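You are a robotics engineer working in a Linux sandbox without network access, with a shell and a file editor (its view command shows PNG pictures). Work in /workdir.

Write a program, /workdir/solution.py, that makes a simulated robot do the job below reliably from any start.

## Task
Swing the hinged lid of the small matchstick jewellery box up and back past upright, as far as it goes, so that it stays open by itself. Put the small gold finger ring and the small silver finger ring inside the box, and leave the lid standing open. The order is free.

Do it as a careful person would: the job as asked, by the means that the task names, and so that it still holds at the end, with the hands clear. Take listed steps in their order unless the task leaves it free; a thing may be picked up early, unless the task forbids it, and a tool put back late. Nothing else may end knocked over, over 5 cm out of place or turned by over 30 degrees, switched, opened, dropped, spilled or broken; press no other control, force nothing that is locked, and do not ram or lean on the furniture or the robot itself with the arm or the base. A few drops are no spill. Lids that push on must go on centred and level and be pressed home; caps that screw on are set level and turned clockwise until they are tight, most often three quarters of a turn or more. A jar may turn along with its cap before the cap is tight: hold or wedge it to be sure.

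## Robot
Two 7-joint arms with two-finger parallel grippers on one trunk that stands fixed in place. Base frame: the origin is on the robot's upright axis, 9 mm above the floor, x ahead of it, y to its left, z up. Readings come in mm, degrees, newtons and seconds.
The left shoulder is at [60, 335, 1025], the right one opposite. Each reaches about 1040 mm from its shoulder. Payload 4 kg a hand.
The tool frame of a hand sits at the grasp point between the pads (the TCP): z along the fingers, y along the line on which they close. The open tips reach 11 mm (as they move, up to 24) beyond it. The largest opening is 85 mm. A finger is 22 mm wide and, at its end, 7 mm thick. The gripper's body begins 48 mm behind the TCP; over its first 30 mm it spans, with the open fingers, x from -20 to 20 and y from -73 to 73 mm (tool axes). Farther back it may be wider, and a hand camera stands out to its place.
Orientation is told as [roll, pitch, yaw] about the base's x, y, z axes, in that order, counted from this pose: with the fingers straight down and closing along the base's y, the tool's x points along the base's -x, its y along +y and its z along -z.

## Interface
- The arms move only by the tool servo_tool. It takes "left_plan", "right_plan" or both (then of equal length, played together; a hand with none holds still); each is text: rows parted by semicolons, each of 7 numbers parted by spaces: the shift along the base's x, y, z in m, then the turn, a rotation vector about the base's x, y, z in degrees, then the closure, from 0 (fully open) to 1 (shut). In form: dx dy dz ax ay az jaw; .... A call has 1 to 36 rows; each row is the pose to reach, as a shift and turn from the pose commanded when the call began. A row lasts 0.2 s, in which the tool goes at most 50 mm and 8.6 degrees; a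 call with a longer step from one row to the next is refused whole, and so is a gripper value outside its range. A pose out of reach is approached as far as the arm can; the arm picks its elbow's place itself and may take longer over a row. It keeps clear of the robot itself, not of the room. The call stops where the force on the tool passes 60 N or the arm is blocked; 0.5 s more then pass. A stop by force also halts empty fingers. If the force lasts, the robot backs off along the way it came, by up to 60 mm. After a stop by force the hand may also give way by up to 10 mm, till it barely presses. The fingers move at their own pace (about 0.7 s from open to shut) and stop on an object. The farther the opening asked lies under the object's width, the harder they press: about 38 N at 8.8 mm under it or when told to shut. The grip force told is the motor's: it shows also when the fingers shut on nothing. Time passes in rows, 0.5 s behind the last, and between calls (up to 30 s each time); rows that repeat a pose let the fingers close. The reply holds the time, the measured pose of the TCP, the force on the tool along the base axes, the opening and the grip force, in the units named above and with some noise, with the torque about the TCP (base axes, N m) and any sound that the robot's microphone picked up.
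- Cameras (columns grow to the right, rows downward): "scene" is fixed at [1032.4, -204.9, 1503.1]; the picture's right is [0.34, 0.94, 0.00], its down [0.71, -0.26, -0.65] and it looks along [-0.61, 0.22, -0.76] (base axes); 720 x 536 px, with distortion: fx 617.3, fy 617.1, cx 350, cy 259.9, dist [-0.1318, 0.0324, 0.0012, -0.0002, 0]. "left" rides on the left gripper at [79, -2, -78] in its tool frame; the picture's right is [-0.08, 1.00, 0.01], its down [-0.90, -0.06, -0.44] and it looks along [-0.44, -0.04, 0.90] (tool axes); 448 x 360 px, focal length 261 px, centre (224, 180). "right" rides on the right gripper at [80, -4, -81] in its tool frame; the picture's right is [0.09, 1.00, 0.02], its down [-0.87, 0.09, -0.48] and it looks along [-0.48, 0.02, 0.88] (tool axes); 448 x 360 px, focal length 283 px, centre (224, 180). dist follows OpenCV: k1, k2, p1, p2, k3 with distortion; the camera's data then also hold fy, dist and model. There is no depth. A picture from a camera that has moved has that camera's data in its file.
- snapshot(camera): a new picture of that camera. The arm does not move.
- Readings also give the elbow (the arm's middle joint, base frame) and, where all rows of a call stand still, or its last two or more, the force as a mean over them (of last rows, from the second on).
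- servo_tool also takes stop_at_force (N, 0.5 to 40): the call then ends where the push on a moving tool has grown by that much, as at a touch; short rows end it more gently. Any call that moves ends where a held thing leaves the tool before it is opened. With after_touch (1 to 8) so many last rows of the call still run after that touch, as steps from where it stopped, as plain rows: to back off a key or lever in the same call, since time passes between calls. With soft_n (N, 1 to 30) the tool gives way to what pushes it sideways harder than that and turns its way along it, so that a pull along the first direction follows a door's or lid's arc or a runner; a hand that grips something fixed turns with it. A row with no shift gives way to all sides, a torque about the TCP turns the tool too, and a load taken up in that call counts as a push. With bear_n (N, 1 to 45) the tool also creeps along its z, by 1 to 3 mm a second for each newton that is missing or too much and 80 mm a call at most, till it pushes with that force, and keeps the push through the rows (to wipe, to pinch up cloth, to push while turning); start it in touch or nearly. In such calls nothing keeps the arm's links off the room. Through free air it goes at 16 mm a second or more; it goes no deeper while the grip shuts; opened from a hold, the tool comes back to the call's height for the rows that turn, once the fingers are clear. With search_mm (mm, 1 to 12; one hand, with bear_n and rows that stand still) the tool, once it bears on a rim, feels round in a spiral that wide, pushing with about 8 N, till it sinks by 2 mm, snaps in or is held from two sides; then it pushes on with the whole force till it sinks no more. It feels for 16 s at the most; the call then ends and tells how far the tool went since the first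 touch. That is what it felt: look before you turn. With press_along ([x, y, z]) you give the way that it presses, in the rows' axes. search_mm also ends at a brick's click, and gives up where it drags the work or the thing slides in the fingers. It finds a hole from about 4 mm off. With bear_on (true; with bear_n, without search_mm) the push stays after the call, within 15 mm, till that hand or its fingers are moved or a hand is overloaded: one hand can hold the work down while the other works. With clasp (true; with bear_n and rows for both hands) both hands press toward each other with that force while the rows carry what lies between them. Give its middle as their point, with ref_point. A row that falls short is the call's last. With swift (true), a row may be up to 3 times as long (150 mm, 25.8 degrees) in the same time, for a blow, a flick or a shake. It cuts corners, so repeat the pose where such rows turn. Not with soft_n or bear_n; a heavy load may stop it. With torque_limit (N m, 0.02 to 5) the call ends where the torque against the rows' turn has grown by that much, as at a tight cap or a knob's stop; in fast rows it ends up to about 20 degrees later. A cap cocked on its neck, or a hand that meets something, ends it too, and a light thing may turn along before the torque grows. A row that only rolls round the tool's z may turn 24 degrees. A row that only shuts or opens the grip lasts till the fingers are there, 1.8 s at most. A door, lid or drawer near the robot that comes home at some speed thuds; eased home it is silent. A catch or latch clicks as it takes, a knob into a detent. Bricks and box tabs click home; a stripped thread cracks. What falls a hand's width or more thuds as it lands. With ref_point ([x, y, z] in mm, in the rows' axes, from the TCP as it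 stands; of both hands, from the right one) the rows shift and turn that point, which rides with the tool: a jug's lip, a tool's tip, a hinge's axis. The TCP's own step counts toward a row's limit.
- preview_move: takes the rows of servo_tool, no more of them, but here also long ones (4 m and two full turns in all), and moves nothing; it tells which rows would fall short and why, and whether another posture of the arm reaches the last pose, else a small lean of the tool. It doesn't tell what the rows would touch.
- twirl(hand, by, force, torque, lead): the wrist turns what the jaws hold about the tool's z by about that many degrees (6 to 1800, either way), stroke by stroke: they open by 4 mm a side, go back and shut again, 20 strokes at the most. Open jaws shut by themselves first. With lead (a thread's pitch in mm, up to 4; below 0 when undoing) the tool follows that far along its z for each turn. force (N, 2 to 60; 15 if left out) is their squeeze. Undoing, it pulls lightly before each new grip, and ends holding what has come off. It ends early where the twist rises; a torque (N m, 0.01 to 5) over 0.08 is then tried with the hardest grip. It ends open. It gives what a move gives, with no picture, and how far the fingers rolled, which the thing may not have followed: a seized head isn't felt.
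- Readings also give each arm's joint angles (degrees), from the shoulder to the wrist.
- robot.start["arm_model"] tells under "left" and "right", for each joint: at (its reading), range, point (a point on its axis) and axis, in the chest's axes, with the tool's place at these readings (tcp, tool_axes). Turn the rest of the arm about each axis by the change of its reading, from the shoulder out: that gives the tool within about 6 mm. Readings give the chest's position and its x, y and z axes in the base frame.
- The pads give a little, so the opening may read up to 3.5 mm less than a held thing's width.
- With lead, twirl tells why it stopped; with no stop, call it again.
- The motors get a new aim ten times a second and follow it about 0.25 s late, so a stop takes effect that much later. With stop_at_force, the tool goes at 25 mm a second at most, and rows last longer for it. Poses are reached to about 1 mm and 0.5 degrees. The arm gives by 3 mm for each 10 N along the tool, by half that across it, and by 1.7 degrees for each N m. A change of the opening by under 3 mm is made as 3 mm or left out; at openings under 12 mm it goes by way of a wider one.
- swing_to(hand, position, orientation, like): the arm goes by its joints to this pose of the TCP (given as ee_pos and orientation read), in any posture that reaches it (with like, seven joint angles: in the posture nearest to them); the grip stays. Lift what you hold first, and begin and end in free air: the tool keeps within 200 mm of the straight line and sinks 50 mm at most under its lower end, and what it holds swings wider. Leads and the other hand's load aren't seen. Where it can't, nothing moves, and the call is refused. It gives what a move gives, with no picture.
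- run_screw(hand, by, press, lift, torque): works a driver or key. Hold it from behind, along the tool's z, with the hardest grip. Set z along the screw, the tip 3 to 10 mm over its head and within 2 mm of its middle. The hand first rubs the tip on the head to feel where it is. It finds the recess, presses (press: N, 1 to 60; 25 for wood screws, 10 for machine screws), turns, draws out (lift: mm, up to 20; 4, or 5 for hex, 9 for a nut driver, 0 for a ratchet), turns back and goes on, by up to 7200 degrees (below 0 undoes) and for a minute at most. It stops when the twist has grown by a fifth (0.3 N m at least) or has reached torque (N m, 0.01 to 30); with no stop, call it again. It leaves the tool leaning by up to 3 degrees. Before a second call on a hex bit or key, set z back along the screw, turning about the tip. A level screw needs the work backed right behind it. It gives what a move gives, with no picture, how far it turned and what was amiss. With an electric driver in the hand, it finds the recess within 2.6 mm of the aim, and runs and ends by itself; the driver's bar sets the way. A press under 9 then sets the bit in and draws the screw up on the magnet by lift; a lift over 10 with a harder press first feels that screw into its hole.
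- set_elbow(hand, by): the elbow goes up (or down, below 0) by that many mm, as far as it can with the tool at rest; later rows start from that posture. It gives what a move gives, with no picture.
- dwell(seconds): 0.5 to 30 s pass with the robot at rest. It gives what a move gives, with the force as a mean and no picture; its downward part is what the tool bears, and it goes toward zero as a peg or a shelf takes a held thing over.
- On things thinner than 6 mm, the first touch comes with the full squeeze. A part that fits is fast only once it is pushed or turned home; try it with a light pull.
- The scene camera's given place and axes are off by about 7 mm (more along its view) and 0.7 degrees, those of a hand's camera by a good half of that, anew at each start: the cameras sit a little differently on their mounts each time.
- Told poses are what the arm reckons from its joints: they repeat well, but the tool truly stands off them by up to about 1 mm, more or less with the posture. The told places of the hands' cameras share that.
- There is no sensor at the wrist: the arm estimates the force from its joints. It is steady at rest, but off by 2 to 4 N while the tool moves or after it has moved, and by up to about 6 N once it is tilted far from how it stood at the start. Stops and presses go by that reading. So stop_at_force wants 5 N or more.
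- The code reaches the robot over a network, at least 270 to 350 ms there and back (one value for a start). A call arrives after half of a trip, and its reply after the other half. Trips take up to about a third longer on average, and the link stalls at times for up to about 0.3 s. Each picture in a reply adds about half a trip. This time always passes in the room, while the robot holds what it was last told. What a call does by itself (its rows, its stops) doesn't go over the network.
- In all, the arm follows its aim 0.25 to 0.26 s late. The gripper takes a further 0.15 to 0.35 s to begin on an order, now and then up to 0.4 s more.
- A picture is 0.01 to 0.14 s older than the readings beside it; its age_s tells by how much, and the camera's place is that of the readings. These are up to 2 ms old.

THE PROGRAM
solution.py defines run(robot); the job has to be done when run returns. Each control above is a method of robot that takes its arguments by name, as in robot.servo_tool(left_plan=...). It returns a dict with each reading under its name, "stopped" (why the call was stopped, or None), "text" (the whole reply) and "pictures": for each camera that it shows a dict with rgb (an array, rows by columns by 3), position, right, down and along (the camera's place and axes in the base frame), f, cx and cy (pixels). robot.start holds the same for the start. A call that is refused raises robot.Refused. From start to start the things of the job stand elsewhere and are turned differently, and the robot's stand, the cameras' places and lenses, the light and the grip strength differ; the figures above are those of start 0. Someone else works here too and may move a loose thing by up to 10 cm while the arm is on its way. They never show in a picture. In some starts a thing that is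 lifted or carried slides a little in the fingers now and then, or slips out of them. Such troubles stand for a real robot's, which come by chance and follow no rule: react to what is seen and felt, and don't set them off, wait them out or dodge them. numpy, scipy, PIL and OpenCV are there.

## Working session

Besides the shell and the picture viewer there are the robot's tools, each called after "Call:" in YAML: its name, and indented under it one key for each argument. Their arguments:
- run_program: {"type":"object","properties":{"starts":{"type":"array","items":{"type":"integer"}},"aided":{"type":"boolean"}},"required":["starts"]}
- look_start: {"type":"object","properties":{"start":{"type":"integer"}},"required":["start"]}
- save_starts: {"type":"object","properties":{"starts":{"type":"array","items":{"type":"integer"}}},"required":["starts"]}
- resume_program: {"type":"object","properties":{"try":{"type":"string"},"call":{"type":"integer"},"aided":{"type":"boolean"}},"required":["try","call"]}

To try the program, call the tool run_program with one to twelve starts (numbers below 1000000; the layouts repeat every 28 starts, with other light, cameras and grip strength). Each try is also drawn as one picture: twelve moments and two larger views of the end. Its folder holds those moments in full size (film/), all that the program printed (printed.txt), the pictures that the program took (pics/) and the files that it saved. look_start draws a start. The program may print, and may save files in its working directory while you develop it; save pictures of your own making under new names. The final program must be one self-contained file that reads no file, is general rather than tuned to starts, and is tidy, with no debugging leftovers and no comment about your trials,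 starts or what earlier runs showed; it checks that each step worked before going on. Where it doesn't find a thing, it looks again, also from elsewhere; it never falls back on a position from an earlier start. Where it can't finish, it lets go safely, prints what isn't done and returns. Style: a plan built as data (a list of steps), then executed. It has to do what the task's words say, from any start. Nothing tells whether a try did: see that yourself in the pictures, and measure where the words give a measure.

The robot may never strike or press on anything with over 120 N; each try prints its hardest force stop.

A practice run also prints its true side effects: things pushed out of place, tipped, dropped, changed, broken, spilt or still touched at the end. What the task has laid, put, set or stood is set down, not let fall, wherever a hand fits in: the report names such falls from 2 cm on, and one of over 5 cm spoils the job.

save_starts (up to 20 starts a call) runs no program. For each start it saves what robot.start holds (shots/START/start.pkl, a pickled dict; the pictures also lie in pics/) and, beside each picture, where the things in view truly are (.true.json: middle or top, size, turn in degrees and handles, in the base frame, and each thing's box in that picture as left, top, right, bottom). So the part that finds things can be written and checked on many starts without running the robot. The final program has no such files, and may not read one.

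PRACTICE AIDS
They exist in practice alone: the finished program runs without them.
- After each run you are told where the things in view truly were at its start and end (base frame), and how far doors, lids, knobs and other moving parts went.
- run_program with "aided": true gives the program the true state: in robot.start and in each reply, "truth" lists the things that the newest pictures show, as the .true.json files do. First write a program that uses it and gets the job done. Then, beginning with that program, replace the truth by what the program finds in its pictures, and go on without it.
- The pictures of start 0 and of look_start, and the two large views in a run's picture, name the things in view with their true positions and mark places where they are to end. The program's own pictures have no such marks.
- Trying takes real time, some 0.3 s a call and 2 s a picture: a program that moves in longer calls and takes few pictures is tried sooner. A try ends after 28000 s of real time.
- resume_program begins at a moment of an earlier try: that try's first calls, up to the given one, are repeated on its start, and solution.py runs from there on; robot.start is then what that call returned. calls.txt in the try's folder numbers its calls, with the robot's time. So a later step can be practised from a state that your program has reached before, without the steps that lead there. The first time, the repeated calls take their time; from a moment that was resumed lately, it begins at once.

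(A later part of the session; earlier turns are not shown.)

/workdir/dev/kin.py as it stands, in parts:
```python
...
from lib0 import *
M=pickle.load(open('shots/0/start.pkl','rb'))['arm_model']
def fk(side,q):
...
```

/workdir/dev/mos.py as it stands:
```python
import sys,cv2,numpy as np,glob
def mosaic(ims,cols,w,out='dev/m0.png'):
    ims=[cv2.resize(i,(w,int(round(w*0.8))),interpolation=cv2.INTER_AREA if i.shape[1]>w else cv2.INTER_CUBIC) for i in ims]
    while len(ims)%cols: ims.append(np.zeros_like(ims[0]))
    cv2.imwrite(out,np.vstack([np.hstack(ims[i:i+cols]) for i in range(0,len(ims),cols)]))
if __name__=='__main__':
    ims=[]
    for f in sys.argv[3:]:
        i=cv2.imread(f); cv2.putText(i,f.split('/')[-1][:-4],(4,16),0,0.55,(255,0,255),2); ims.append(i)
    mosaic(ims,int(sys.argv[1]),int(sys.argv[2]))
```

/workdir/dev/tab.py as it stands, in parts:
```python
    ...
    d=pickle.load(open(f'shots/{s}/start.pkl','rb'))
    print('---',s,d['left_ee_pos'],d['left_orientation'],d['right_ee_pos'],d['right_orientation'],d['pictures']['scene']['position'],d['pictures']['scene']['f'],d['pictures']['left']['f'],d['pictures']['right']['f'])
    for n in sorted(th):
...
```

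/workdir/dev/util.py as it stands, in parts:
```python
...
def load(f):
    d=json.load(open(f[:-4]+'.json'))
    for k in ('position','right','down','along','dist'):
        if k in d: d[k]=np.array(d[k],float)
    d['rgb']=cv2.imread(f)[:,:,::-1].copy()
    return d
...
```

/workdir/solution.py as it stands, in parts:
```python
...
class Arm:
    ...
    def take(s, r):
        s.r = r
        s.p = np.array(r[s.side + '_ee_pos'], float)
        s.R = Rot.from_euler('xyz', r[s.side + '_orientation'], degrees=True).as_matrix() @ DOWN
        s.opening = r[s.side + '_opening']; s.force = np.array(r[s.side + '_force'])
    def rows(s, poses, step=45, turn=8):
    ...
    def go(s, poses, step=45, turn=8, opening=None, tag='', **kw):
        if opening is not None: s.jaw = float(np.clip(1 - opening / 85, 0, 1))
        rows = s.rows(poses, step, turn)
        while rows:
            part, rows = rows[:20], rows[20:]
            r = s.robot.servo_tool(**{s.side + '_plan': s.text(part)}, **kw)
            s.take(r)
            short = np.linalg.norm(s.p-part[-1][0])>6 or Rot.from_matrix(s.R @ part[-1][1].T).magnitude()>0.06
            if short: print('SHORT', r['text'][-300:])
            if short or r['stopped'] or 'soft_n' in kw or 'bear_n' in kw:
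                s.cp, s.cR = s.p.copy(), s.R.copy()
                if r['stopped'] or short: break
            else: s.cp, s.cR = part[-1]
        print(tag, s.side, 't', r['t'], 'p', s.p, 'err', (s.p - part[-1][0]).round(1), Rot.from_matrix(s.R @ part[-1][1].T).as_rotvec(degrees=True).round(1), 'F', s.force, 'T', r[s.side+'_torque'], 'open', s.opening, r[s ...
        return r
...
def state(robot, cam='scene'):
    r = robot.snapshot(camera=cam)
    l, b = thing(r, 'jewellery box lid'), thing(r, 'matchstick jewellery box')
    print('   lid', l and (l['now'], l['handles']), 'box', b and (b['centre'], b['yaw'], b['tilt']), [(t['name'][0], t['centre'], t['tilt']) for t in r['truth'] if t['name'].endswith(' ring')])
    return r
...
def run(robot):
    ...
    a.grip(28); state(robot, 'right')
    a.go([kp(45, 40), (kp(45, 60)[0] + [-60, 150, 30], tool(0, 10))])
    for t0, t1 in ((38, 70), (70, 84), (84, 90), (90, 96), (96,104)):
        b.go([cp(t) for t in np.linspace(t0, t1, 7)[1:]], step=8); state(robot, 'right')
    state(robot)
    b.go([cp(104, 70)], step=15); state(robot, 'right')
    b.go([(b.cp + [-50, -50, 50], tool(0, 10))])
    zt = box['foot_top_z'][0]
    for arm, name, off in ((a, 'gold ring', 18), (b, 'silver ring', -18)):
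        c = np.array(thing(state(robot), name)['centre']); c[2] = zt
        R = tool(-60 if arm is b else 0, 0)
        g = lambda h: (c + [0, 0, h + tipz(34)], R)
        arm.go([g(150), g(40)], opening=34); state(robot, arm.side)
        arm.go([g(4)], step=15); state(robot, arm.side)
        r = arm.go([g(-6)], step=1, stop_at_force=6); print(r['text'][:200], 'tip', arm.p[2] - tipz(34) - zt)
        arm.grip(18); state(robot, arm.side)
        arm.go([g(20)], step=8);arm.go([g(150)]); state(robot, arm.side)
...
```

View /workdir/runs/006_start0/film.png

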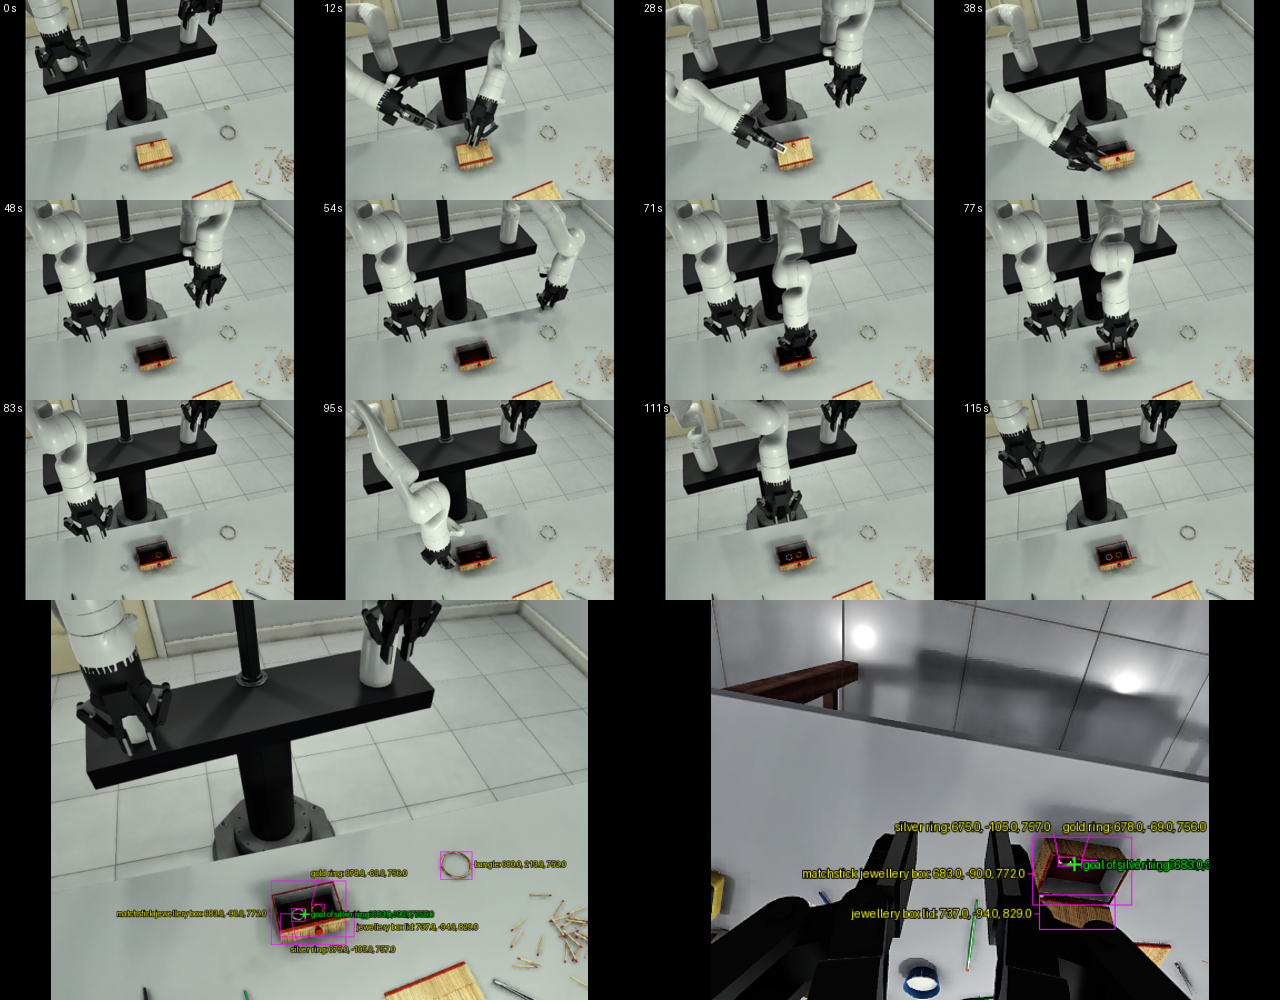

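```bash
cd /workdir/ && P=runs/006_start0/pics; python3 dev/mos.py 3 448 $P/002_left.png $P/013_left.png $P/014_right.png $P/021_right.png $P/038_right.png $P/043_left.png $P/053_left.png $P/056_left.png $P/068_left.png $P/083_right.png $P/094_right.png $P/097_right.png
```

```text
(no output)
```

View /workdir/dev/m0.png

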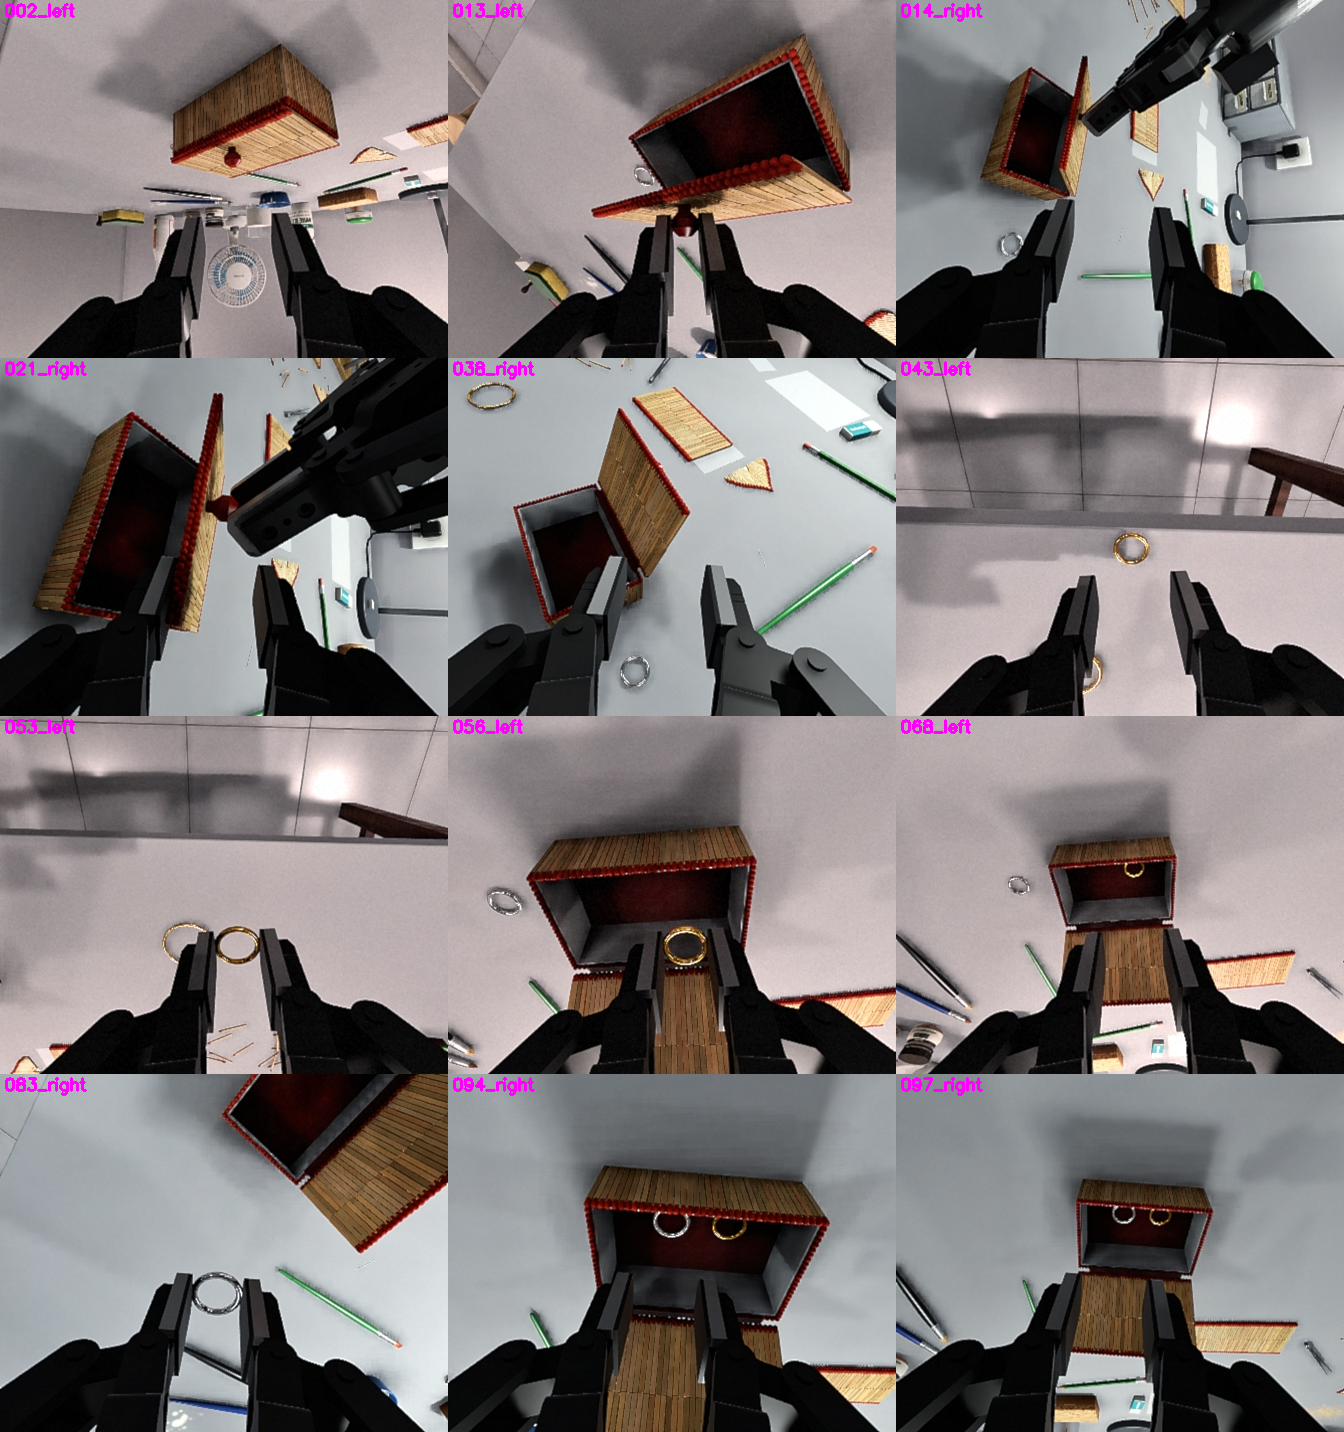

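```bash
cd /workdir && python3 -c "
import pickle
for s in range(14):
    d=pickle.load(open(f'shots/{s}/start.pkl','rb')); print(s,[round(x) for x in d['left_joint angles']],[round(x) for x in d['right_joint angles']])
"
cat > dev/a_base.py <<'E'
"""Opens the matchstick jewellery box and lays the gold and the silver ring in it.

The box is light and loose and its lid falls shut by itself, so one hand raises the lid by the
knob, turning with it, and the other takes it loosely between open fingers and swings it back to
its stop. Lengths are in mm and angles in degrees. A pose is a pair (position, rotation matrix).
"""
from dataclasses import dataclass, replace
from itertools import product

import cv2
import numpy as np
from scipy import ndimage
from scipy.optimize import least_squares
from scipy.spatial.transform import Rotation

X, Y, Z = np.eye(3)
FINGERS_DOWN = np.diag([-1.0, 1.0, -1.0])

# The box's frame stands on the table under its middle, with x toward the hinge.
HALF_DEPTH, HALF_WIDTH, BOX_HEIGHT, WALL = 37.5, 56.0, 42.0, 4.0
# The lid's frame lies in the hinge and is parallel to the box's while the lid is shut.
LID_LENGTH, LID_THICKNESS, LID_STOP = 78.0, 6.0, 110.0
KNOB, KNOB_RADIUS = np.array([-61.5, 0.0, 16.5]), 6.5
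RING_RADIUS = {"gold": 10.8, "silver": 11.5}
RING_WIRE = 3.0
USUAL_TABLE_HEIGHT = 760.0  # only seeds the search: the cameras measure the true height


class Setback(Exception):
    """A step did not work; it may be tried again."""


# ---------------------------------------------------------------- geometry

def unit(vector):
    return np.asarray(vector, float) / np.linalg.norm(vector)


def turn(axis, degrees):
    return Rotation.from_rotvec(axis * degrees, degrees=True).as_matrix()


def turn_between(first, second):
    return Rotation.from_matrix(second @ first.T).as_rotvec(degrees=True)


def blend(first, second, share):
    part = Rotation.from_rotvec(share * turn_between(first[1], second[1]), degrees=True)
    return first[0] + share * (second[0] - first[0]), part.as_matrix() @ first[1]


def pointing(yaw, lean):
    """The tool's axes with the fingers down, leaning forward by lean, headed toward yaw."""
    return turn(Z, yaw) @ turn(Y, -lean) @ FINGERS_DOWN


def raised(pose, height):
    return pose[0] + height * Z, pose[1]


def backed(pose, distance):
    return pose[0] - distance * pose[1][:, 2], pose[1]


def tip_length(opening):
    """How far the fingertips reach beyond the TCP: they swing on links 57 mm long."""
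    return np.sqrt(57.0 ** 2 - (opening / 2 - 6) ** 2) - 33.0


def block_points(low, high, pitch):
    axes = [np.linspace(a, b, int(np.ceil((b - a) / pitch)) + 1) for a, b in zip(low, high)]
    return np.array(list(product(*axes)))


def gripper_points(opening):
    """Points that fill the fingers, the gripper's body and its camera, in the tool frame."""
    pad, tip = opening / 2, tip_length(opening)
    finger = np.vstack([block_points((-11, pad, tip - 20), (11, pad + 8, tip), 5),
                        block_points((-14, pad, tip - 42), (14, pad + 16, tip - 20), 8),
                        block_points((-20, 0, tip - 64), (20, pad + 38, tip - 42), 10),
                        block_points((-20, 0, -78), (20, 70, tip - 64), 12)])
    return np.vstack([finger, finger * [1, -1, 1],
                      block_points((-40, -42, -160), (40, 42, -70), 15),
                      block_points((40, -24, -115), (104, 24, -66), 15)])


def distance_to_block(points, low, high):
    beyond = np.maximum(np.asarray(low) - points, points - np.asarray(high))
    return np.linalg.norm(np.maximum(beyond, 0), axis=-1) + np.minimum(beyond.max(axis=-1), 0)


@dataclass(frozen=True)
class Box:
    x: float
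    y: float
    table: float
    yaw: float
    lid: float

    @property
    def axes(self):
        return turn(Z, self.yaw)

    @property
    def lid_axes(self):
        return self.axes @ turn(Y, self.lid)

    @property
    def origin(self):
        return np.array([self.x, self.y, self.table])

    @property
    def hinge(self):
        return self.at([HALF_DEPTH, 0, BOX_HEIGHT])

    def at(self, points):
        return self.origin + np.asarray(points) @ self.axes.T

    def on_lid(self, points):
        return self.hinge + np.asarray(points) @ self.lid_axes.T

    def local(self, points):
        return (points - self.origin) @ self.axes

    def surrounds(self, point):
        return bool(np.all(np.abs(self.local(point)[:2]) < [HALF_DEPTH - WALL, HALF_WIDTH - WALL]))

    def clearance(self, points):
        """The least distance from the points to the walls, the lid and the knob."""
        body, lid = np.abs(self.local(points)), (points - self.hinge) @ self.lid_axes
        corner = (HALF_DEPTH, HALF_WIDTH, BOX_HEIGHT)
        blocks = [(body, (HALF_DEPTH - WALL, -WALL, -WALL), corner),
                  (body, (-WALL, HALF_WIDTH - WALL, -WALL), corner),
                  (lid, (-LID_LENGTH, -HALF_WIDTH, 0), (0, HALF_WIDTH, LID_THICKNESS)),
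                  (lid, KNOB - KNOB_RADIUS, KNOB + KNOB_RADIUS)]
        return min(distance_to_block(*block).min() for block in blocks)
E
cat > dev/collect.py <<'E'

import pickle
class Hand:
    def __init__(self, robot, side):
        self.robot, self.side = robot, side
        self.sign = 1 if side == "left" else -1
        model = robot.start["arm_model"][side]
        joints = np.array(model["point"])
        self.shoulder = np.array(robot.start["chest position"]) + joints[1]
        self.span = np.linalg.norm(joints[3] - joints[1]) + np.linalg.norm(joints[5] - joints[3])
        self.wrist_length = np.linalg.norm(model["tcp"] - joints[5])
        self.easy_posture = list(model["at"])
        self.read(robot.start)
        self.aim, self.asked_opening = self.pose, min(self.opening, 85)
    def read(self, reply):
        angles = Rotation.from_euler("xyz", reply[self.side + "_orientation"], degrees=True)
        self.pose = np.array(reply[self.side + "_ee_pos"]), angles.as_matrix() @ FINGERS_DOWN
        self.opening = reply[self.side + "_opening"]
        self.reply = reply
    def reaches(self, pose):
        return np.linalg.norm(backed(pose, self.wrist_length)[0] - self.shoulder) < self.span - 14
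    def plan(self, rows):
        jaw = 1 - self.asked_opening / 85
        lines = [[*(p - self.aim[0]) / 1000, *turn_between(self.aim[1], R), jaw] for p, R in rows]
        return {self.side + "_plan": "; ".join(" ".join(f"{v:.5f}" for v in line) for line in lines)}
    def move(self, poses, step=45, twist=8, **options):
        rows = []
        for start, end in zip([self.aim] + poses, poses):
            n = max(np.linalg.norm(end[0] - start[0]) / step, np.linalg.norm(turn_between(start[1], end[1])) / twist)
            n = max(1, int(np.ceil(n)))
            rows += [blend(start, end, (k + 1) / n) for k in range(n)]
        for first in range(0, len(rows), 20):
            part = rows[first:first + 20]
            reply = self.robot.servo_tool(**self.plan(part), **options)
            self.read(reply)
            miss = np.linalg.norm(self.pose[0] - part[-1][0]) > 4 or np.linalg.norm(turn_between(self.pose[1], part[-1][1])) > 2.5
            print(self.side, reply['t'], self.pose[0], self.opening, [round(j) for j in reply[self.side + '_joint angles']], reply[self.side + '_force'], 'MISS' if miss and not reply['stopped'] else '', reply['stopped'] or '', [(k, v) for k, v in reply.items() if 'sound' in k or 'heard' in k] or '')
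            self.aim = self.pose if miss or reply["stopped"] else blend(part[-1], self.pose, 0.3)
            if miss or reply["stopped"]: return reply['stopped'] or 'miss'
    def grip(self, opening):
        self.asked_opening = opening
        self.move([self.aim] * 2)
    def swing(self, pose):
        angles = Rotation.from_matrix(pose[1] @ FINGERS_DOWN).as_euler("xyz", degrees=True)
        try:
            reply = self.robot.swing_to(hand=self.side, position=pose[0].tolist(), orientation=angles.tolist(), like=self.easy_posture)
        except self.robot.Refused as e:
            print('REFUSED', e); return self.move([pose])
        self.read(reply); self.aim = pose
        print('swing', self.side, reply['t'], self.pose[0] - pose[0], [round(j) for j in reply[self.side + '_joint angles']], reply['stopped'])
    def park(self):
        pose = (np.array([450., self.sign * 300, 1060]), pointing(0, 0))
        self.move([pose]); self.swing(pose)
    def view_pose(self, target, distance, yaw):
        for lean in range(0, 60, 3):
            R = pointing(yaw, lean)
            pose = target - R @ ([79, 0, -79] + distance * unit([-0.22, 0, 1])), R
            if self.reaches(pose): break
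        return pose

LOG = []
TRUE = {}
def snap(robot, hands, cam, tag):
    r = robot.snapshot(camera=cam)
    for t in r['truth']:
        old = TRUE.get(t['name'])
        if old and 'centre' in t and t['name'] in ('gold ring', 'silver ring', 'matchstick jewellery box', 'bangle') and np.linalg.norm(np.subtract(old['centre'], t['centre'])) > 5:
            print('   CHANGE', tag, t['name'], old['centre'], old['yaw'], '->', t['centre'], t['yaw'], t['tilt'])
        TRUE[t['name']] = t
    h = hands.get(cam)
    LOG.append(dict(tag=tag, cam=cam, pic=r['pictures'][cam], truth=dict(TRUE), pose=h and h.pose, opening=h and h.opening))
    print('   snap', tag, 'lid', TRUE['jewellery box lid']['now'])
def true_box():
    l = TRUE['jewellery box lid']; yaw = np.degrees(np.arctan2(-l['axis'][0], l['axis'][1]))
    p = np.array(l['pivot']) - turn(Z, yaw) @ [HALF_DEPTH, 0, BOX_HEIGHT]
    return Box(*p, yaw, l['now'])

def job(robot):
    hands = {s: Hand(robot, s) for s in ('left', 'right')}
    S = lambda h, tag: snap(robot, hands, h if isinstance(h, str) else h.side, tag)
    for t in robot.start['truth']: TRUE[t['name']] = t
    S('scene', 'start')
    for h in hands.values():
        h.move([(np.array([570., h.sign * 230, 1000]), pointing(0, 8))]); S(h, 'survey')
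        h.grip(34); S(h, 'survey34'); h.grip(12); S(h, 'survey12')
    box = true_box()
    a, b = (hands['left'], hands['right']) if box.y > 0 else (hands['right'], hands['left'])
    a.asked_opening = 85
    a.move([a.view_pose(box.at([0, 0, 45]), 210, box.yaw)]); S(a, 'top')
    def kp(box, th):
        box = replace(box, lid=th); R = box.lid_axes @ pointing(-40 * a.sign, 48)
        return box.on_lid(KNOB) - R @ [5, 0, 18.5], R
    def cp(box, th):
        box = replace(box, lid=th); z = box.axes @ unit([.45, -.75 * b.sign, -.48])
        x = -b.sign * unit(np.cross(box.lid_axes[:, 2], z)); R = np.column_stack([x, np.cross(z, x), z])
        return box.on_lid([-55, 34 * b.sign, 0]) - R @ [0, b.sign * 15, tip_length(30)], R
    b.asked_opening = 30; b.move([raised(backed(cp(box, 34), 100), 40)]); S(b, 'wait')
    a.asked_opening = 32; a.move([backed(kp(box, 0), 110), backed(kp(box, 0), 60)]); S(a, 'pre')
    box = true_box()
    a.move([backed(kp(box, 0), 60), backed(kp(box, 0), 22)]); S(a, 'pre2')
    box = true_box()
    a.move([backed(kp(box, 0), 22)]); a.move([kp(box, 0)], step=4, stop_at_force=8); a.grip(9); S(a, 'knob')
    a.move([kp(box, t) for t in range(4, 41, 4)]); S(a, 'lifted'); S(b, 'lifted')
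    b.move([backed(cp(box, 33), 45)]); S(b, 'precage'); b.move([cp(box, 33)], step=10); S(b, 'cage')
    a.grip(28); a.move([backed(kp(box, 40), 30)], step=15); 
    a.move([(a.aim[0] + [-90, a.sign * 150, 60], pointing(0, 12))]); S(b, 'caged')
    b.move([cp(box, t) for t in np.linspace(33, 106, 20)[1:]], step=8); S(b, 'swung')
    b.move([backed(cp(box, 106), 70)], step=15); S(b, 'out')
    b.move([raised(backed(cp(box, 106), 110), 60)]); S(b, 'out2')
    b.park(); a.park(); S('scene', 'open')
    for name in ('gold', 'silver'):
      for attempt in range(3):
        S('scene', 'before ' + name)
        c = lambda: np.array([*TRUE[name + ' ring']['centre'][:2], box.table])
        h = hands['left' if c()[1] > 0 else 'right']
        def g():
            best = []
            for yaw, lean in product(range(-15, 136, 15), (0, 5, 10, 15, 20, 25, -5, -10, -15)):
                R = pointing(yaw * h.sign, lean); off = np.sign(lean) * np.interp(abs(lean), [0, 5, 10, 20], [0, 4, 6.5, 8.5])
                p = c() - R @ [off, 0, tip_length(34)] + Z * (11 - abs(off)) * abs(np.sin(np.radians(lean)))
                if h.reaches(raised((p, R), 60)):
                    cl = box.clearance(p + gripper_points(34) @ R.T)
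                    best.append((abs(lean) + abs(yaw) / 15 + 4 * max(0, 10 - cl), yaw, lean, cl, p, R))
            best = min(best, key=lambda t: t[0]); print('grasp', best[:4]); return best[4:]
        h.asked_opening = 34
        h.move([h.view_pose(c(), 260, 0)]); S(h, 'over ' + name); box = true_box()
        G = g(); h.move([raised(G, 125)]); h.move([raised(G, 45)]); S(h, 'near ' + name)
        if np.linalg.norm(g()[0] - G[0]) > 6: h.move([raised(G, 125)]); continue
        h.move([raised(G, 5)], step=15); S(h, 'low ' + name)
        h.move([raised(G, -6)], step=1, stop_at_force=6); h.grip(17); S(h, 'gripped ' + name)
        h.move([raised(G, 20)], step=8); h.move([raised(G, 65)]); S(h, 'held ' + name)
        if h.opening < 20: h.move([raised(G, 125)]); continue
        R = pointing(box.yaw, 12)
        d = lambda x, z: (box.at([x, 17 * (1 if name == 'gold' else -1), 4 + z]) - R @ [0, 0, 24], R)
        loc = box.local(h.aim[0])
        if loc[0] > -20: h.move([(box.at([loc[0], np.sign(loc[1]) * max(abs(loc[1]), 140), loc[2]]), h.aim[1]), (box.at([-40, np.sign(loc[1]) * 140, loc[2]]), h.aim[1])])
        h.move([d(-40, 65)]); S(h, 'front ' + name); box = true_box()
        if h.opening < 20: h.move([raised(h.aim, 80)]); h.park(); continue
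        h.move([d(-2, 55)]); S(h, 'hover ' + name)
        h.move([d(-2, 8)], step=15); h.move([d(-2, -3)], step=1, stop_at_force=6); S(h, 'down ' + name)
        h.grip(29); h.move([d(-2, 60)], step=15)
        h.move([d(-30, 135)]); h.move([h.view_pose(box.at([0, 0, 4]), 255, box.yaw)]); S(h, 'check ' + name)
        h.park()
        if box.surrounds(c()): break
    S('scene', 'end')
def run(robot):
    try: job(robot)
    finally: pickle.dump(LOG, open('log.pkl', 'wb')); print('\n' * 2500)
E
cat dev/a_base.py dev/collect.py > solution.py
```

```text
0 [-4, 17, -39, 83, 11, 84, 145] [-39, 31, -75, 88, 30, 84, 143]
1 [-38, 31, -79, 79, 31, 94, 143] [13, 20, -26, 71, 9, 91, 143]
2 [3, 32, -35, 74, 18, 80, 143] [-28, 23, -51, 91, 18, 74, 154]
3 [-36, 35, -76, 87, 34, 85, 139] [1, 33, -39, 73, 20, 81, 141]
4 [8, 24, -34, 81, 13, 79, 138] [-37, 22, -79, 85, 21, 91, 139]
5 [-29, 23, -75, 81, 22, 93, 136] [3, 15, -30, 75, 8, 91, 148]
6 [-19, 25, -46, 84, 18, 79, 151] [-17, 27, -50, 79, 20, 84, 148]
7 [-4, 16, -39, 81, 10, 86, 146] [-28, 20, -67, 87, 18, 85, 140]
8 [-31, 31, -70, 80, 29, 89, 142] [-2, 20, -41, 81, 13, 84, 141]
9 [4, 19, -34, 80, 10, 84, 143] [126, -30, 76, 93, 29, 94, 131]
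10 [-1, 13, -31, 82, 7, 86, 150] [0, 20, -40, 82, 13, 82, 141]
11 [-16, 28, -47, 84, 21, 77, 147] [0, 17, -34, 83, 10, 83, 145]
12 [6, 11, -18, 88, 4, 81, 155] [-3, 33, -42, 76, 22, 78, 141]
13 [133, -43, 77, 84, 43, 103, 131] [-7, 20, -46, 87, 15, 79, 141]
```

Call:
run_program:
  starts: [1,2]
  aided: true

```text
start 1: the program ran to its end; ended at 162 s after 106 calls; force stops 0; side effects: none; picture: runs/007_start1/film.png
truly, at the start (base frame, mm): jewellery box lid middle [675.0, 18.0, 815.0], turned to -0.0 degrees (shut 0.0, open 110.0); gold ring middle [745.0, 330.0, 771.0], turned -105.0 degrees; silver ring middle [575.0, -45.0, 771.0], turned 28.0 degrees; bangle middle [658.0, 319.0, 771.0], turned -92.0 degrees; matchstick jewellery box middle [676.0, 18.0, 790.0], turned -92.0 degrees
truly, at the end (base frame, mm): jewellery box lid middle [735.0, 18.0, 848.0], turned to 110.0 degrees (shut 0.0, open 110.0); gold ring middle [681.0, 33.0, 775.0], turned -108.0 degrees; jewellery box top [682.0, 17.0, 773.0], turned -89.0 degrees; silver ring middle [679.0, 1.0, 775.0], turned 31.0 degrees; bangle middle [658.0, 319.0, 771.0], turned -92.0 degrees; match middle [753.0, 442.0, 771.0], turned -127.0 degrees
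truly, parts that move: jewellery box lid turns from 0 (shut) to 110 (open) degrees: -0 at the start, -0 to 110 on the way, 110 at the end

start 2: the program ran to its end; ended at 161 s after 105 calls; force stops 0; side effects: none; picture: runs/007_start2/film.png
truly, at the start (base frame, mm): jewellery box lid middle [698.0, -90.0, 799.0], turned to -0.0 degrees (shut 0.0, open 110.0); gold ring middle [619.0, 226.0, 755.0], turned 17.0 degrees; jewellery box top [700.0, -90.0, 758.0], turned -97.0 degrees; silver ring middle [568.0, -368.0, 755.0], turned -141.0 degrees; bangle middle [706.0, 212.0, 756.0], turned -97.0 degrees; matchstick jewellery box middle [700.0, -90.0, 775.0], turned -97.0 degrees; match middle [856.0, 234.0, 755.0], turned -77.0 degrees; match middle [834.0, 294.0, 755.0], turned -26.0 degrees; glue brush middle [826.0, -256.0, 758.0], turned 30.0 degrees
truly, at the end (base frame, mm): jewellery box lid middle [756.0, -97.0, 832.0], turned to 110.0 degrees (shut 0.0, open 110.0); gold ring middle [704.0, -73.0, 759.0], turned -10.0 degrees; jewellery box top [702.0, -89.0, 758.0], turned -99.0 degrees; silver ring middle [699.0, -104.0, 759.0], turned -153.0 degrees; bangle middle [706.0, 212.0, 756.0], turned -97.0 degrees; matchstick jewellery box middle [702.0, -89.0, 775.0], turned -99.0 degrees
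truly, parts that move: jewellery box lid turns from 0 (shut) to 110 (open) degrees: -0 at the start, -0 to 110 on the way, 110 at the end
```

```bash
cd /workdir; ls runs/007_start1; grep -v '^$' runs/007_start1/printed.txt | sed -n '14,52p' | cut -c1-150; grep -h "MISS\|CHANGE\|REFUSED\|swing\|grasp" runs/007_start*/printed.txt | cut -c1-150; python3 -c "
import pickle
for s in (1,2):
  p=None
  for e in pickle.load(open(f'runs/007_start{s}/log.pkl','rb')):
    l=e['truth']['jewellery box lid']; q=(l['pivot'],l['axis'])
    if q!=p: print(s,e['tag'],q,l['now'])
    p=q
"
```

```text
calls.txt
film
film.png
log.pkl
pics
printed.txt
solution.py
left 19.1 [696.9  19.  944.2] 85.0 [18, 66, -55, 26, 53, 93, 144] [-0.2, -1.1, -0.1]   
   snap top lid -0.0
right 22.7 [ 617.4 -103.9  954.4] 30.0 [-40, 58, -68, 111, -30, -1, 155] [2.5, 1.2, -1.5]   
   snap wait lid -0.0
left 27.1 [611.8  57.  885.1] 32.0 [-22, 56, -63, 114, 128, 27, 95] [-0.6, 0.6, 0.0]   
   snap pre lid -0.0
left 29.6 [633.5  37.  859.1] 32.0 [-18, 60, -61, 109, 130, 28, 95] [-2.3, 0.8, -0.6]   
   snap pre2 lid -0.0
left 31.1 [632.3  36.7 859.5] 32.0 [-18, 60, -60, 109, 129, 27, 96] [-0.5, 1.6, 0.8]   
left 33.1 [645.   26.7 844.9] 32.0 [-16, 62, -59, 106, 130, 27, 96] [-2.2, -1.0, 1.4]   
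left 35.5 [645.   26.5 844.9] 12.9 [-15, 62, -60, 106, 130, 28, 95] [-0.5, -0.8, 0.6]   
   snap knob lid -0.0
left 39.5 [682.2  25.2 881.6] 13.3 [22, 57, 20, 54, 132, -72, 36] [-1.1, 0.2, -0.2]   
   CHANGE lifted matchstick jewellery box [676.0, 18.0, 790.0] -92.0 -> [684.0, 18.0, 794.0] -92.0 5
   snap lifted lid 39.5
   snap lifted lid 39.6
right 41.8 [642.9 -63.5 885.4] 30.0 [-32, 69, -65, 108, -17, -9, 149] [2.2, 0.7, 1.0]   
   snap precage lid 39.7
right 44.1 [664.5 -31.2 864.6] 30.0 [-26, 72, -63, 102, -16, -10, 148] [1.1, 0.5, -1.7]   
   snap cage lid 39.7
left 46.3 [682.1  25.6 881.7] 27.7 [22, 57, 20, 54, 132, -72, 37] [-2.4, 1.6, -0.1]   
left 47.7 [682.1  39.3 907.9] 27.7 [21, 55, 20, 54, 133, -75, 36] [-0.5, 0.4, 0.5]   
left 50.5 [592.8 188.6 967.1] 27.7 [44, 33, 46, 86, 154, -59, 5] [-0.4, -0.5, 1.5]   
   snap caged lid 33.4
right 55.6 [729.5 -43.1 876.4] 30.0 [-23, 70, -57, 89, -46, 4, 113] [1.9, 1.0, 0.3]   
   snap swung lid 110.0
right 58.0 [695.  -94.  909.3] 30.0 [-31, 64, -58, 97, -52, 6, 119] [2.1, 0.4, -1.9]   
   snap out lid 110.0
right 59.8 [ 676.1 -123.3  989.4] 30.0 [-34, 49, -53, 98, -52, 18, 108] [2.1, 0.1, 0.3]   
   snap out2 lid 110.0
right 64.6 [ 450.  -300.7 1060. ] 30.0 [-34, 18, -52, 90, 14, 80, 161] [0.4, 0.2, -0.4]   
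swing right 66.9 [0.1 0.6 0.5] [-14, 13, -23, 90, 5, 78, 170] None
left 68.7 [ 449.6  299.5 1060. ] 27.7 [45, 14, 52, 92, 168, -79, 9] [0.6, -2.2, -0.2]   
REFUSED it found no way there; nothing moved
left 70.1 [ 449.9  299.5 1059.4] 27.7 [44, 15, 52, 92, 168, -79, 9] [-0.8, -0.7, -1.0]   
   snap open lid 110.0
   snap before gold lid 110.0
left 74.4 [749.7 329.7 947. ] 33.5 [12, 57, 42, 38, 145, -86, 13] [-0.9, 0.1, -2.2]   
   snap over gold lid 110.0
   CHANGE lifted matchstick jewellery box [676.0, 18.0, 790.0] -92.0 -> [684.0, 18.0, 794.0] -92.0 5
swing right 66.9 [0.1 0.6 0.5] [-14, 13, -23, 90, 5, 78, 170] None
REFUSED it found no way there; nothing moved
grasp (0.0, 0, 0, np.float64(185.4531538417934))
grasp (0.0, 0, 0, np.float64(185.4531538417934))
   CHANGE held gold gold ring [746.0, 329.0, 771.0] -110.0 -> [747.0, 330.0, 835.0] -110.0 0
   CHANGE front gold gold ring [747.0, 330.0, 835.0] -110.0 -> [642.0, 33.0, 841.0] -108.0 12
   CHANGE hover gold gold ring [642.0, 33.0, 841.0] -108.0 -> [680.0, 34.0, 831.0] -108.0 12
   CHANGE down gold gold ring [680.0, 34.0, 831.0] -108.0 -> [681.0, 33.0, 777.0] -108.0 12
swing left 123.8 [0.6 0.4 0.6] [-46, 30, -80, 89, 30, 85, 145] None
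grasp (0.0, 0, 0, np.float64(49.13517544711766))
grasp (0.0, 0, 0, np.float64(49.13517544711766))
   CHANGE held silver silver ring [574.0, -45.0, 771.0] 29.0 -> [574.0, -44.0, 836.0] 29.0 0
   CHANGE front silver silver ring [574.0, -44.0, 836.0] 29.0 -> [640.0, -1.0, 840.0] 30.0 12
   CHANGE hover silver silver ring [640.0, -1.0, 840.0] 30.0 -> [678.0, 0.0, 830.0] 30.0 12
right 150.2 [675.7   1.  799. ] 23.0 [24, 60, -17, 57, 26, 56, 137] [-1.7, -0.3, 5.1] MISS  
   CHANGE down silver silver ring [678.0, 0.0, 830.0] 30.0 -> [679.0, 1.0, 777.0] 31.0 10
right 154.4 [ 6.735e+02 -6.000e-01  8.531e+02] 29.2 [23, 57, -19, 55, 25, 62, 138] [1.4, 0.8, -0.8] MISS  
swing right 161.5 [0.5 0.1 0.3] [-15, 13, -24, 90, 6, 78, 170] None
swing left 61.9 [0.  0.2 0.1] [-26, 15, -39, 90, 10, 78, 166] None
REFUSED it found no way there; nothing moved
grasp (0.0, 0, 0, np.float64(189.0175012342868))
grasp (0.0, 0, 0, np.float64(189.0175012342868))
   CHANGE held gold gold ring [619.0, 226.0, 755.0] 17.0 -> [618.0, 225.0, 820.0] 17.0 0
   CHANGE front gold gold ring [618.0, 225.0, 820.0] 17.0 -> [666.0, -67.0, 824.0] -10.0 12
   CHANGE hover gold gold ring [666.0, -67.0, 824.0] -10.0 -> [703.0, -71.0, 816.0] -10.0 12
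left 95.0 [698.7 -71.7 783.4] 20.7 [27, 71, -26, 37, 33, 66, 143] [-1.0, 1.1, 5.6] MISS  
   CHANGE down gold gold ring [703.0, -71.0, 816.0] -10.0 -> [704.0, -73.0, 761.0] -11.0 12
left 99.7 [698.5 -71.3 836.1] 29.2 [28, 68, -27, 33, 32, 72, 145] [1.2, 0.3, -0.8] MISS  
swing left 106.9 [ 0.  -0.6  0.2] [-23, 15, -36, 90, 9, 78, 166] None
grasp (0.0, 0, 0, np.float64(175.68685919630505))
grasp (0.0, 0, 0, np.float64(175.68685919630505))
   CHANGE held silver silver ring [568.0, -368.0, 756.0] -144.0 -> [567.0, -368.0, 820.0] -145.0 1
   CHANGE front silver silver ring [567.0, -368.0, 820.0] -145.0 -> [660.0, -100.0, 825.0] -153.0 12
   CHANGE hover silver silver ring [660.0, -100.0, 825.0] -153.0 -> [698.0, -105.0, 814.0] -153.0 12
right 136.7 [ 694.6 -103.9  782.8] 22.3 [41, 62, 42, 67, 141, -54, -8] [-1.4, 0.0, 7.5] MISS  
   CHANGE down silver silver ring [698.0, -105.0, 814.0] -153.0 -> [699.0, -104.0, 761.0] -153.0 10
right 141.2 [ 693.  -103.8  837.5] 28.8 [42, 58, 44, 65, 143, -59, -9] [-1.3, -0.5, 1.5] MISS  
swing right 160.6 [ 0.5  0.  -0.3] [-34, 18, -52, 90, 14, 79, 161] None
1 start ([714.0, 17.0, 812.0], [0.04, 1.0, 0.0]) -0.0
1 lifted ([720.0, 16.0, 818.0], [0.03, 1.0, 0.0]) 39.5
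1 lifted ([720.0, 16.0, 819.0], [0.03, 1.0, 0.0]) 39.6
1 precage ([720.0, 17.0, 819.0], [0.03, 1.0, 0.0]) 39.7
1 cage ([720.0, 17.0, 818.0], [0.03, 1.0, 0.0]) 39.7
1 caged ([718.0, 18.0, 812.0], [-0.01, 1.0, 0.0]) 33.4
1 swung ([719.0, 18.0, 812.0], [-0.02, 1.0, 0.0]) 110.0
2 start ([737.0, -94.0, 796.0], [0.12, 0.99, 0.0]) -0.0
2 lifted ([740.0, -95.0, 799.0], [0.12, 0.99, 0.0]) 37.6
2 caged ([739.0, -94.0, 796.0], [0.14, 0.99, 0.0]) 35.0
2 swung ([740.0, -95.0, 796.0], [0.15, 0.99, 0.0]) 110.0
2 check gold ([740.0, -94.0, 796.0], [0.15, 0.99, 0.0]) 110.0
```

```bash
cd /workdir && cat > dev/clr.py <<'E'
exec(open('dev/a_base.py').read())
from scipy.spatial import cKDTree
box=Box(700,0,760,0,0)
for head,lean,th in ((40,48,40),(25,42,38),(15,42,38),(10,45,38),(20,40,36)):
  bx=replace(box,lid=th); R=bx.lid_axes@pointing(-head,lean); p=bx.on_lid(KNOB)-R@[5,0,18.5]
  A=p+gripper_points(26)@R.T
  reach=np.linalg.norm(p-309.5*R[:,2]-[60,335,1025])
  o=[]
  for zz in ([.45,.75,-.48],[.3,.83,-.48],[.35,.85,-.4],[.2,.9,-.4]):
    b2=replace(box,lid=th-7); z=unit(zz); x=unit(np.cross(b2.lid_axes[:,2],z)); R2=np.column_stack([x,np.cross(z,x),z])
    p2=b2.on_lid([-57,-34,0])-R2@[0,-15,tip_length(30)]
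    Bp=p2+gripper_points(30)@R2.T
    b3=replace(box,lid=105); x=unit(np.cross(b3.lid_axes[:,2],z)); R3=np.column_stack([x,np.cross(z,x),z])
    p3=b3.on_lid([-57,-34,0])-R3@[0,-15,tip_length(30)]
    G=gripper_points(30); op=replace(box,lid=110)
    o.append((round(cKDTree(A).query(Bp)[0].min()),round(bx.clearance(Bp)),round(op.clearance(p3+G[G[:,1]<-14]@R3.T)),round(op.clearance(p3+G[G[:,1]>14]@R3.T))))
  print(head,lean,th,round(reach),o)
E
python3 dev/clr.py
python3 - <<'E'
s=open('/workdir/dev/collect.py').read()
s=s.replace("pointing(-40 * a.sign, 48)","pointing(-18 * a.sign, 43)").replace("[.45, -.75 * b.sign, -.48]","[.3, -.85 * b.sign, -.44]").replace("[-55, 34 * b.sign, 0]","[-57, 34 * b.sign, 0]")
s=s.replace("a.move([kp(box, t) for t in range(4, 41, 4)])","a.move([raised(kp(box, t), 1) for t in range(0, 39, 2)])").replace("kp(box, 40)","kp(box, 38)").replace("cp(box, 33)","cp(box, 31)").replace("linspace(33,","linspace(31,")
s=s.replace("            self.aim = self.pose if miss or reply[\"stopped\"] else blend(part[-1], self.pose, 0.3)","            if miss and not reply['stopped']: print(reply['text'].split('chest axes')[1][50:])\n            if options and not reply['stopped']: self.aim = part[-1]; continue\n            self.aim = self.pose if miss or reply[\"stopped\"] else blend(part[-1], self.pose, 0.3)")
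s=s.replace("h.move([d(-2, 8)], step=15); h.move([d(-2, -3)], step=1, stop_at_force=6)","h.move([d(-2, 10)], step=15); h.move([d(-2, 3)], step=2, stop_at_force=6)")
s=s.replace("self.easy_posture = list(model[\"at\"])","self.easy_posture = [-15, 20, -45, 85, 15, 82, 140]")
s=s.replace("pose = (np.array([450., self.sign * 300, 1060]), pointing(0, 0))","pose = (np.array([450., self.sign * 280, 1060]), pointing(self.sign * 15, 0))")
s=s.replace("    for h in hands.values():\n","    for h in hands.values():\n        h.park()\n")
s=s.replace("range(-15, 136, 15)","range(15, 166, 15)").replace("R = pointing(yaw * h.sign, lean)","R = pointing(yaw * h.sign + np.degrees(np.arctan2(*(c() - h.shoulder)[1::-1])), lean)").replace("abs(yaw) / 15","abs(yaw - 30) / 15")
s=s.replace("if old and 'centre' in t","if tag.split()[0] not in ('held', 'front', 'hover', 'down') and old and 'centre' in t").replace("raised(G, -6)","raised(G, -10)")
open('/workdir/dev/collect.py','w').write(s)
E
cat dev/a_base.py dev/collect.py > solution.py
```

```text
40 48 40 679 [(1, 4, 4, 4), (2, 2, 4, 7), (1, 4, 4, 7), (1, 2, 4, 10)]
25 42 38 697 [(2, 4, 4, 4), (0, 2, 4, 7), (3, 4, 4, 7), (2, 2, 4, 10)]
15 42 38 703 [(2, 4, 4, 4), (0, 2, 4, 7), (3, 4, 4, 7), (2, 2, 4, 10)]
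10 45 38 692 [(2, 4, 4, 4), (1, 2, 4, 7), (3, 4, 4, 7), (1, 2, 4, 10)]
20 40 36 698 [(2, 3, 4, 4), (1, 1, 4, 7), (3, 3, 4, 7), (2, 2, 4, 10)]
```

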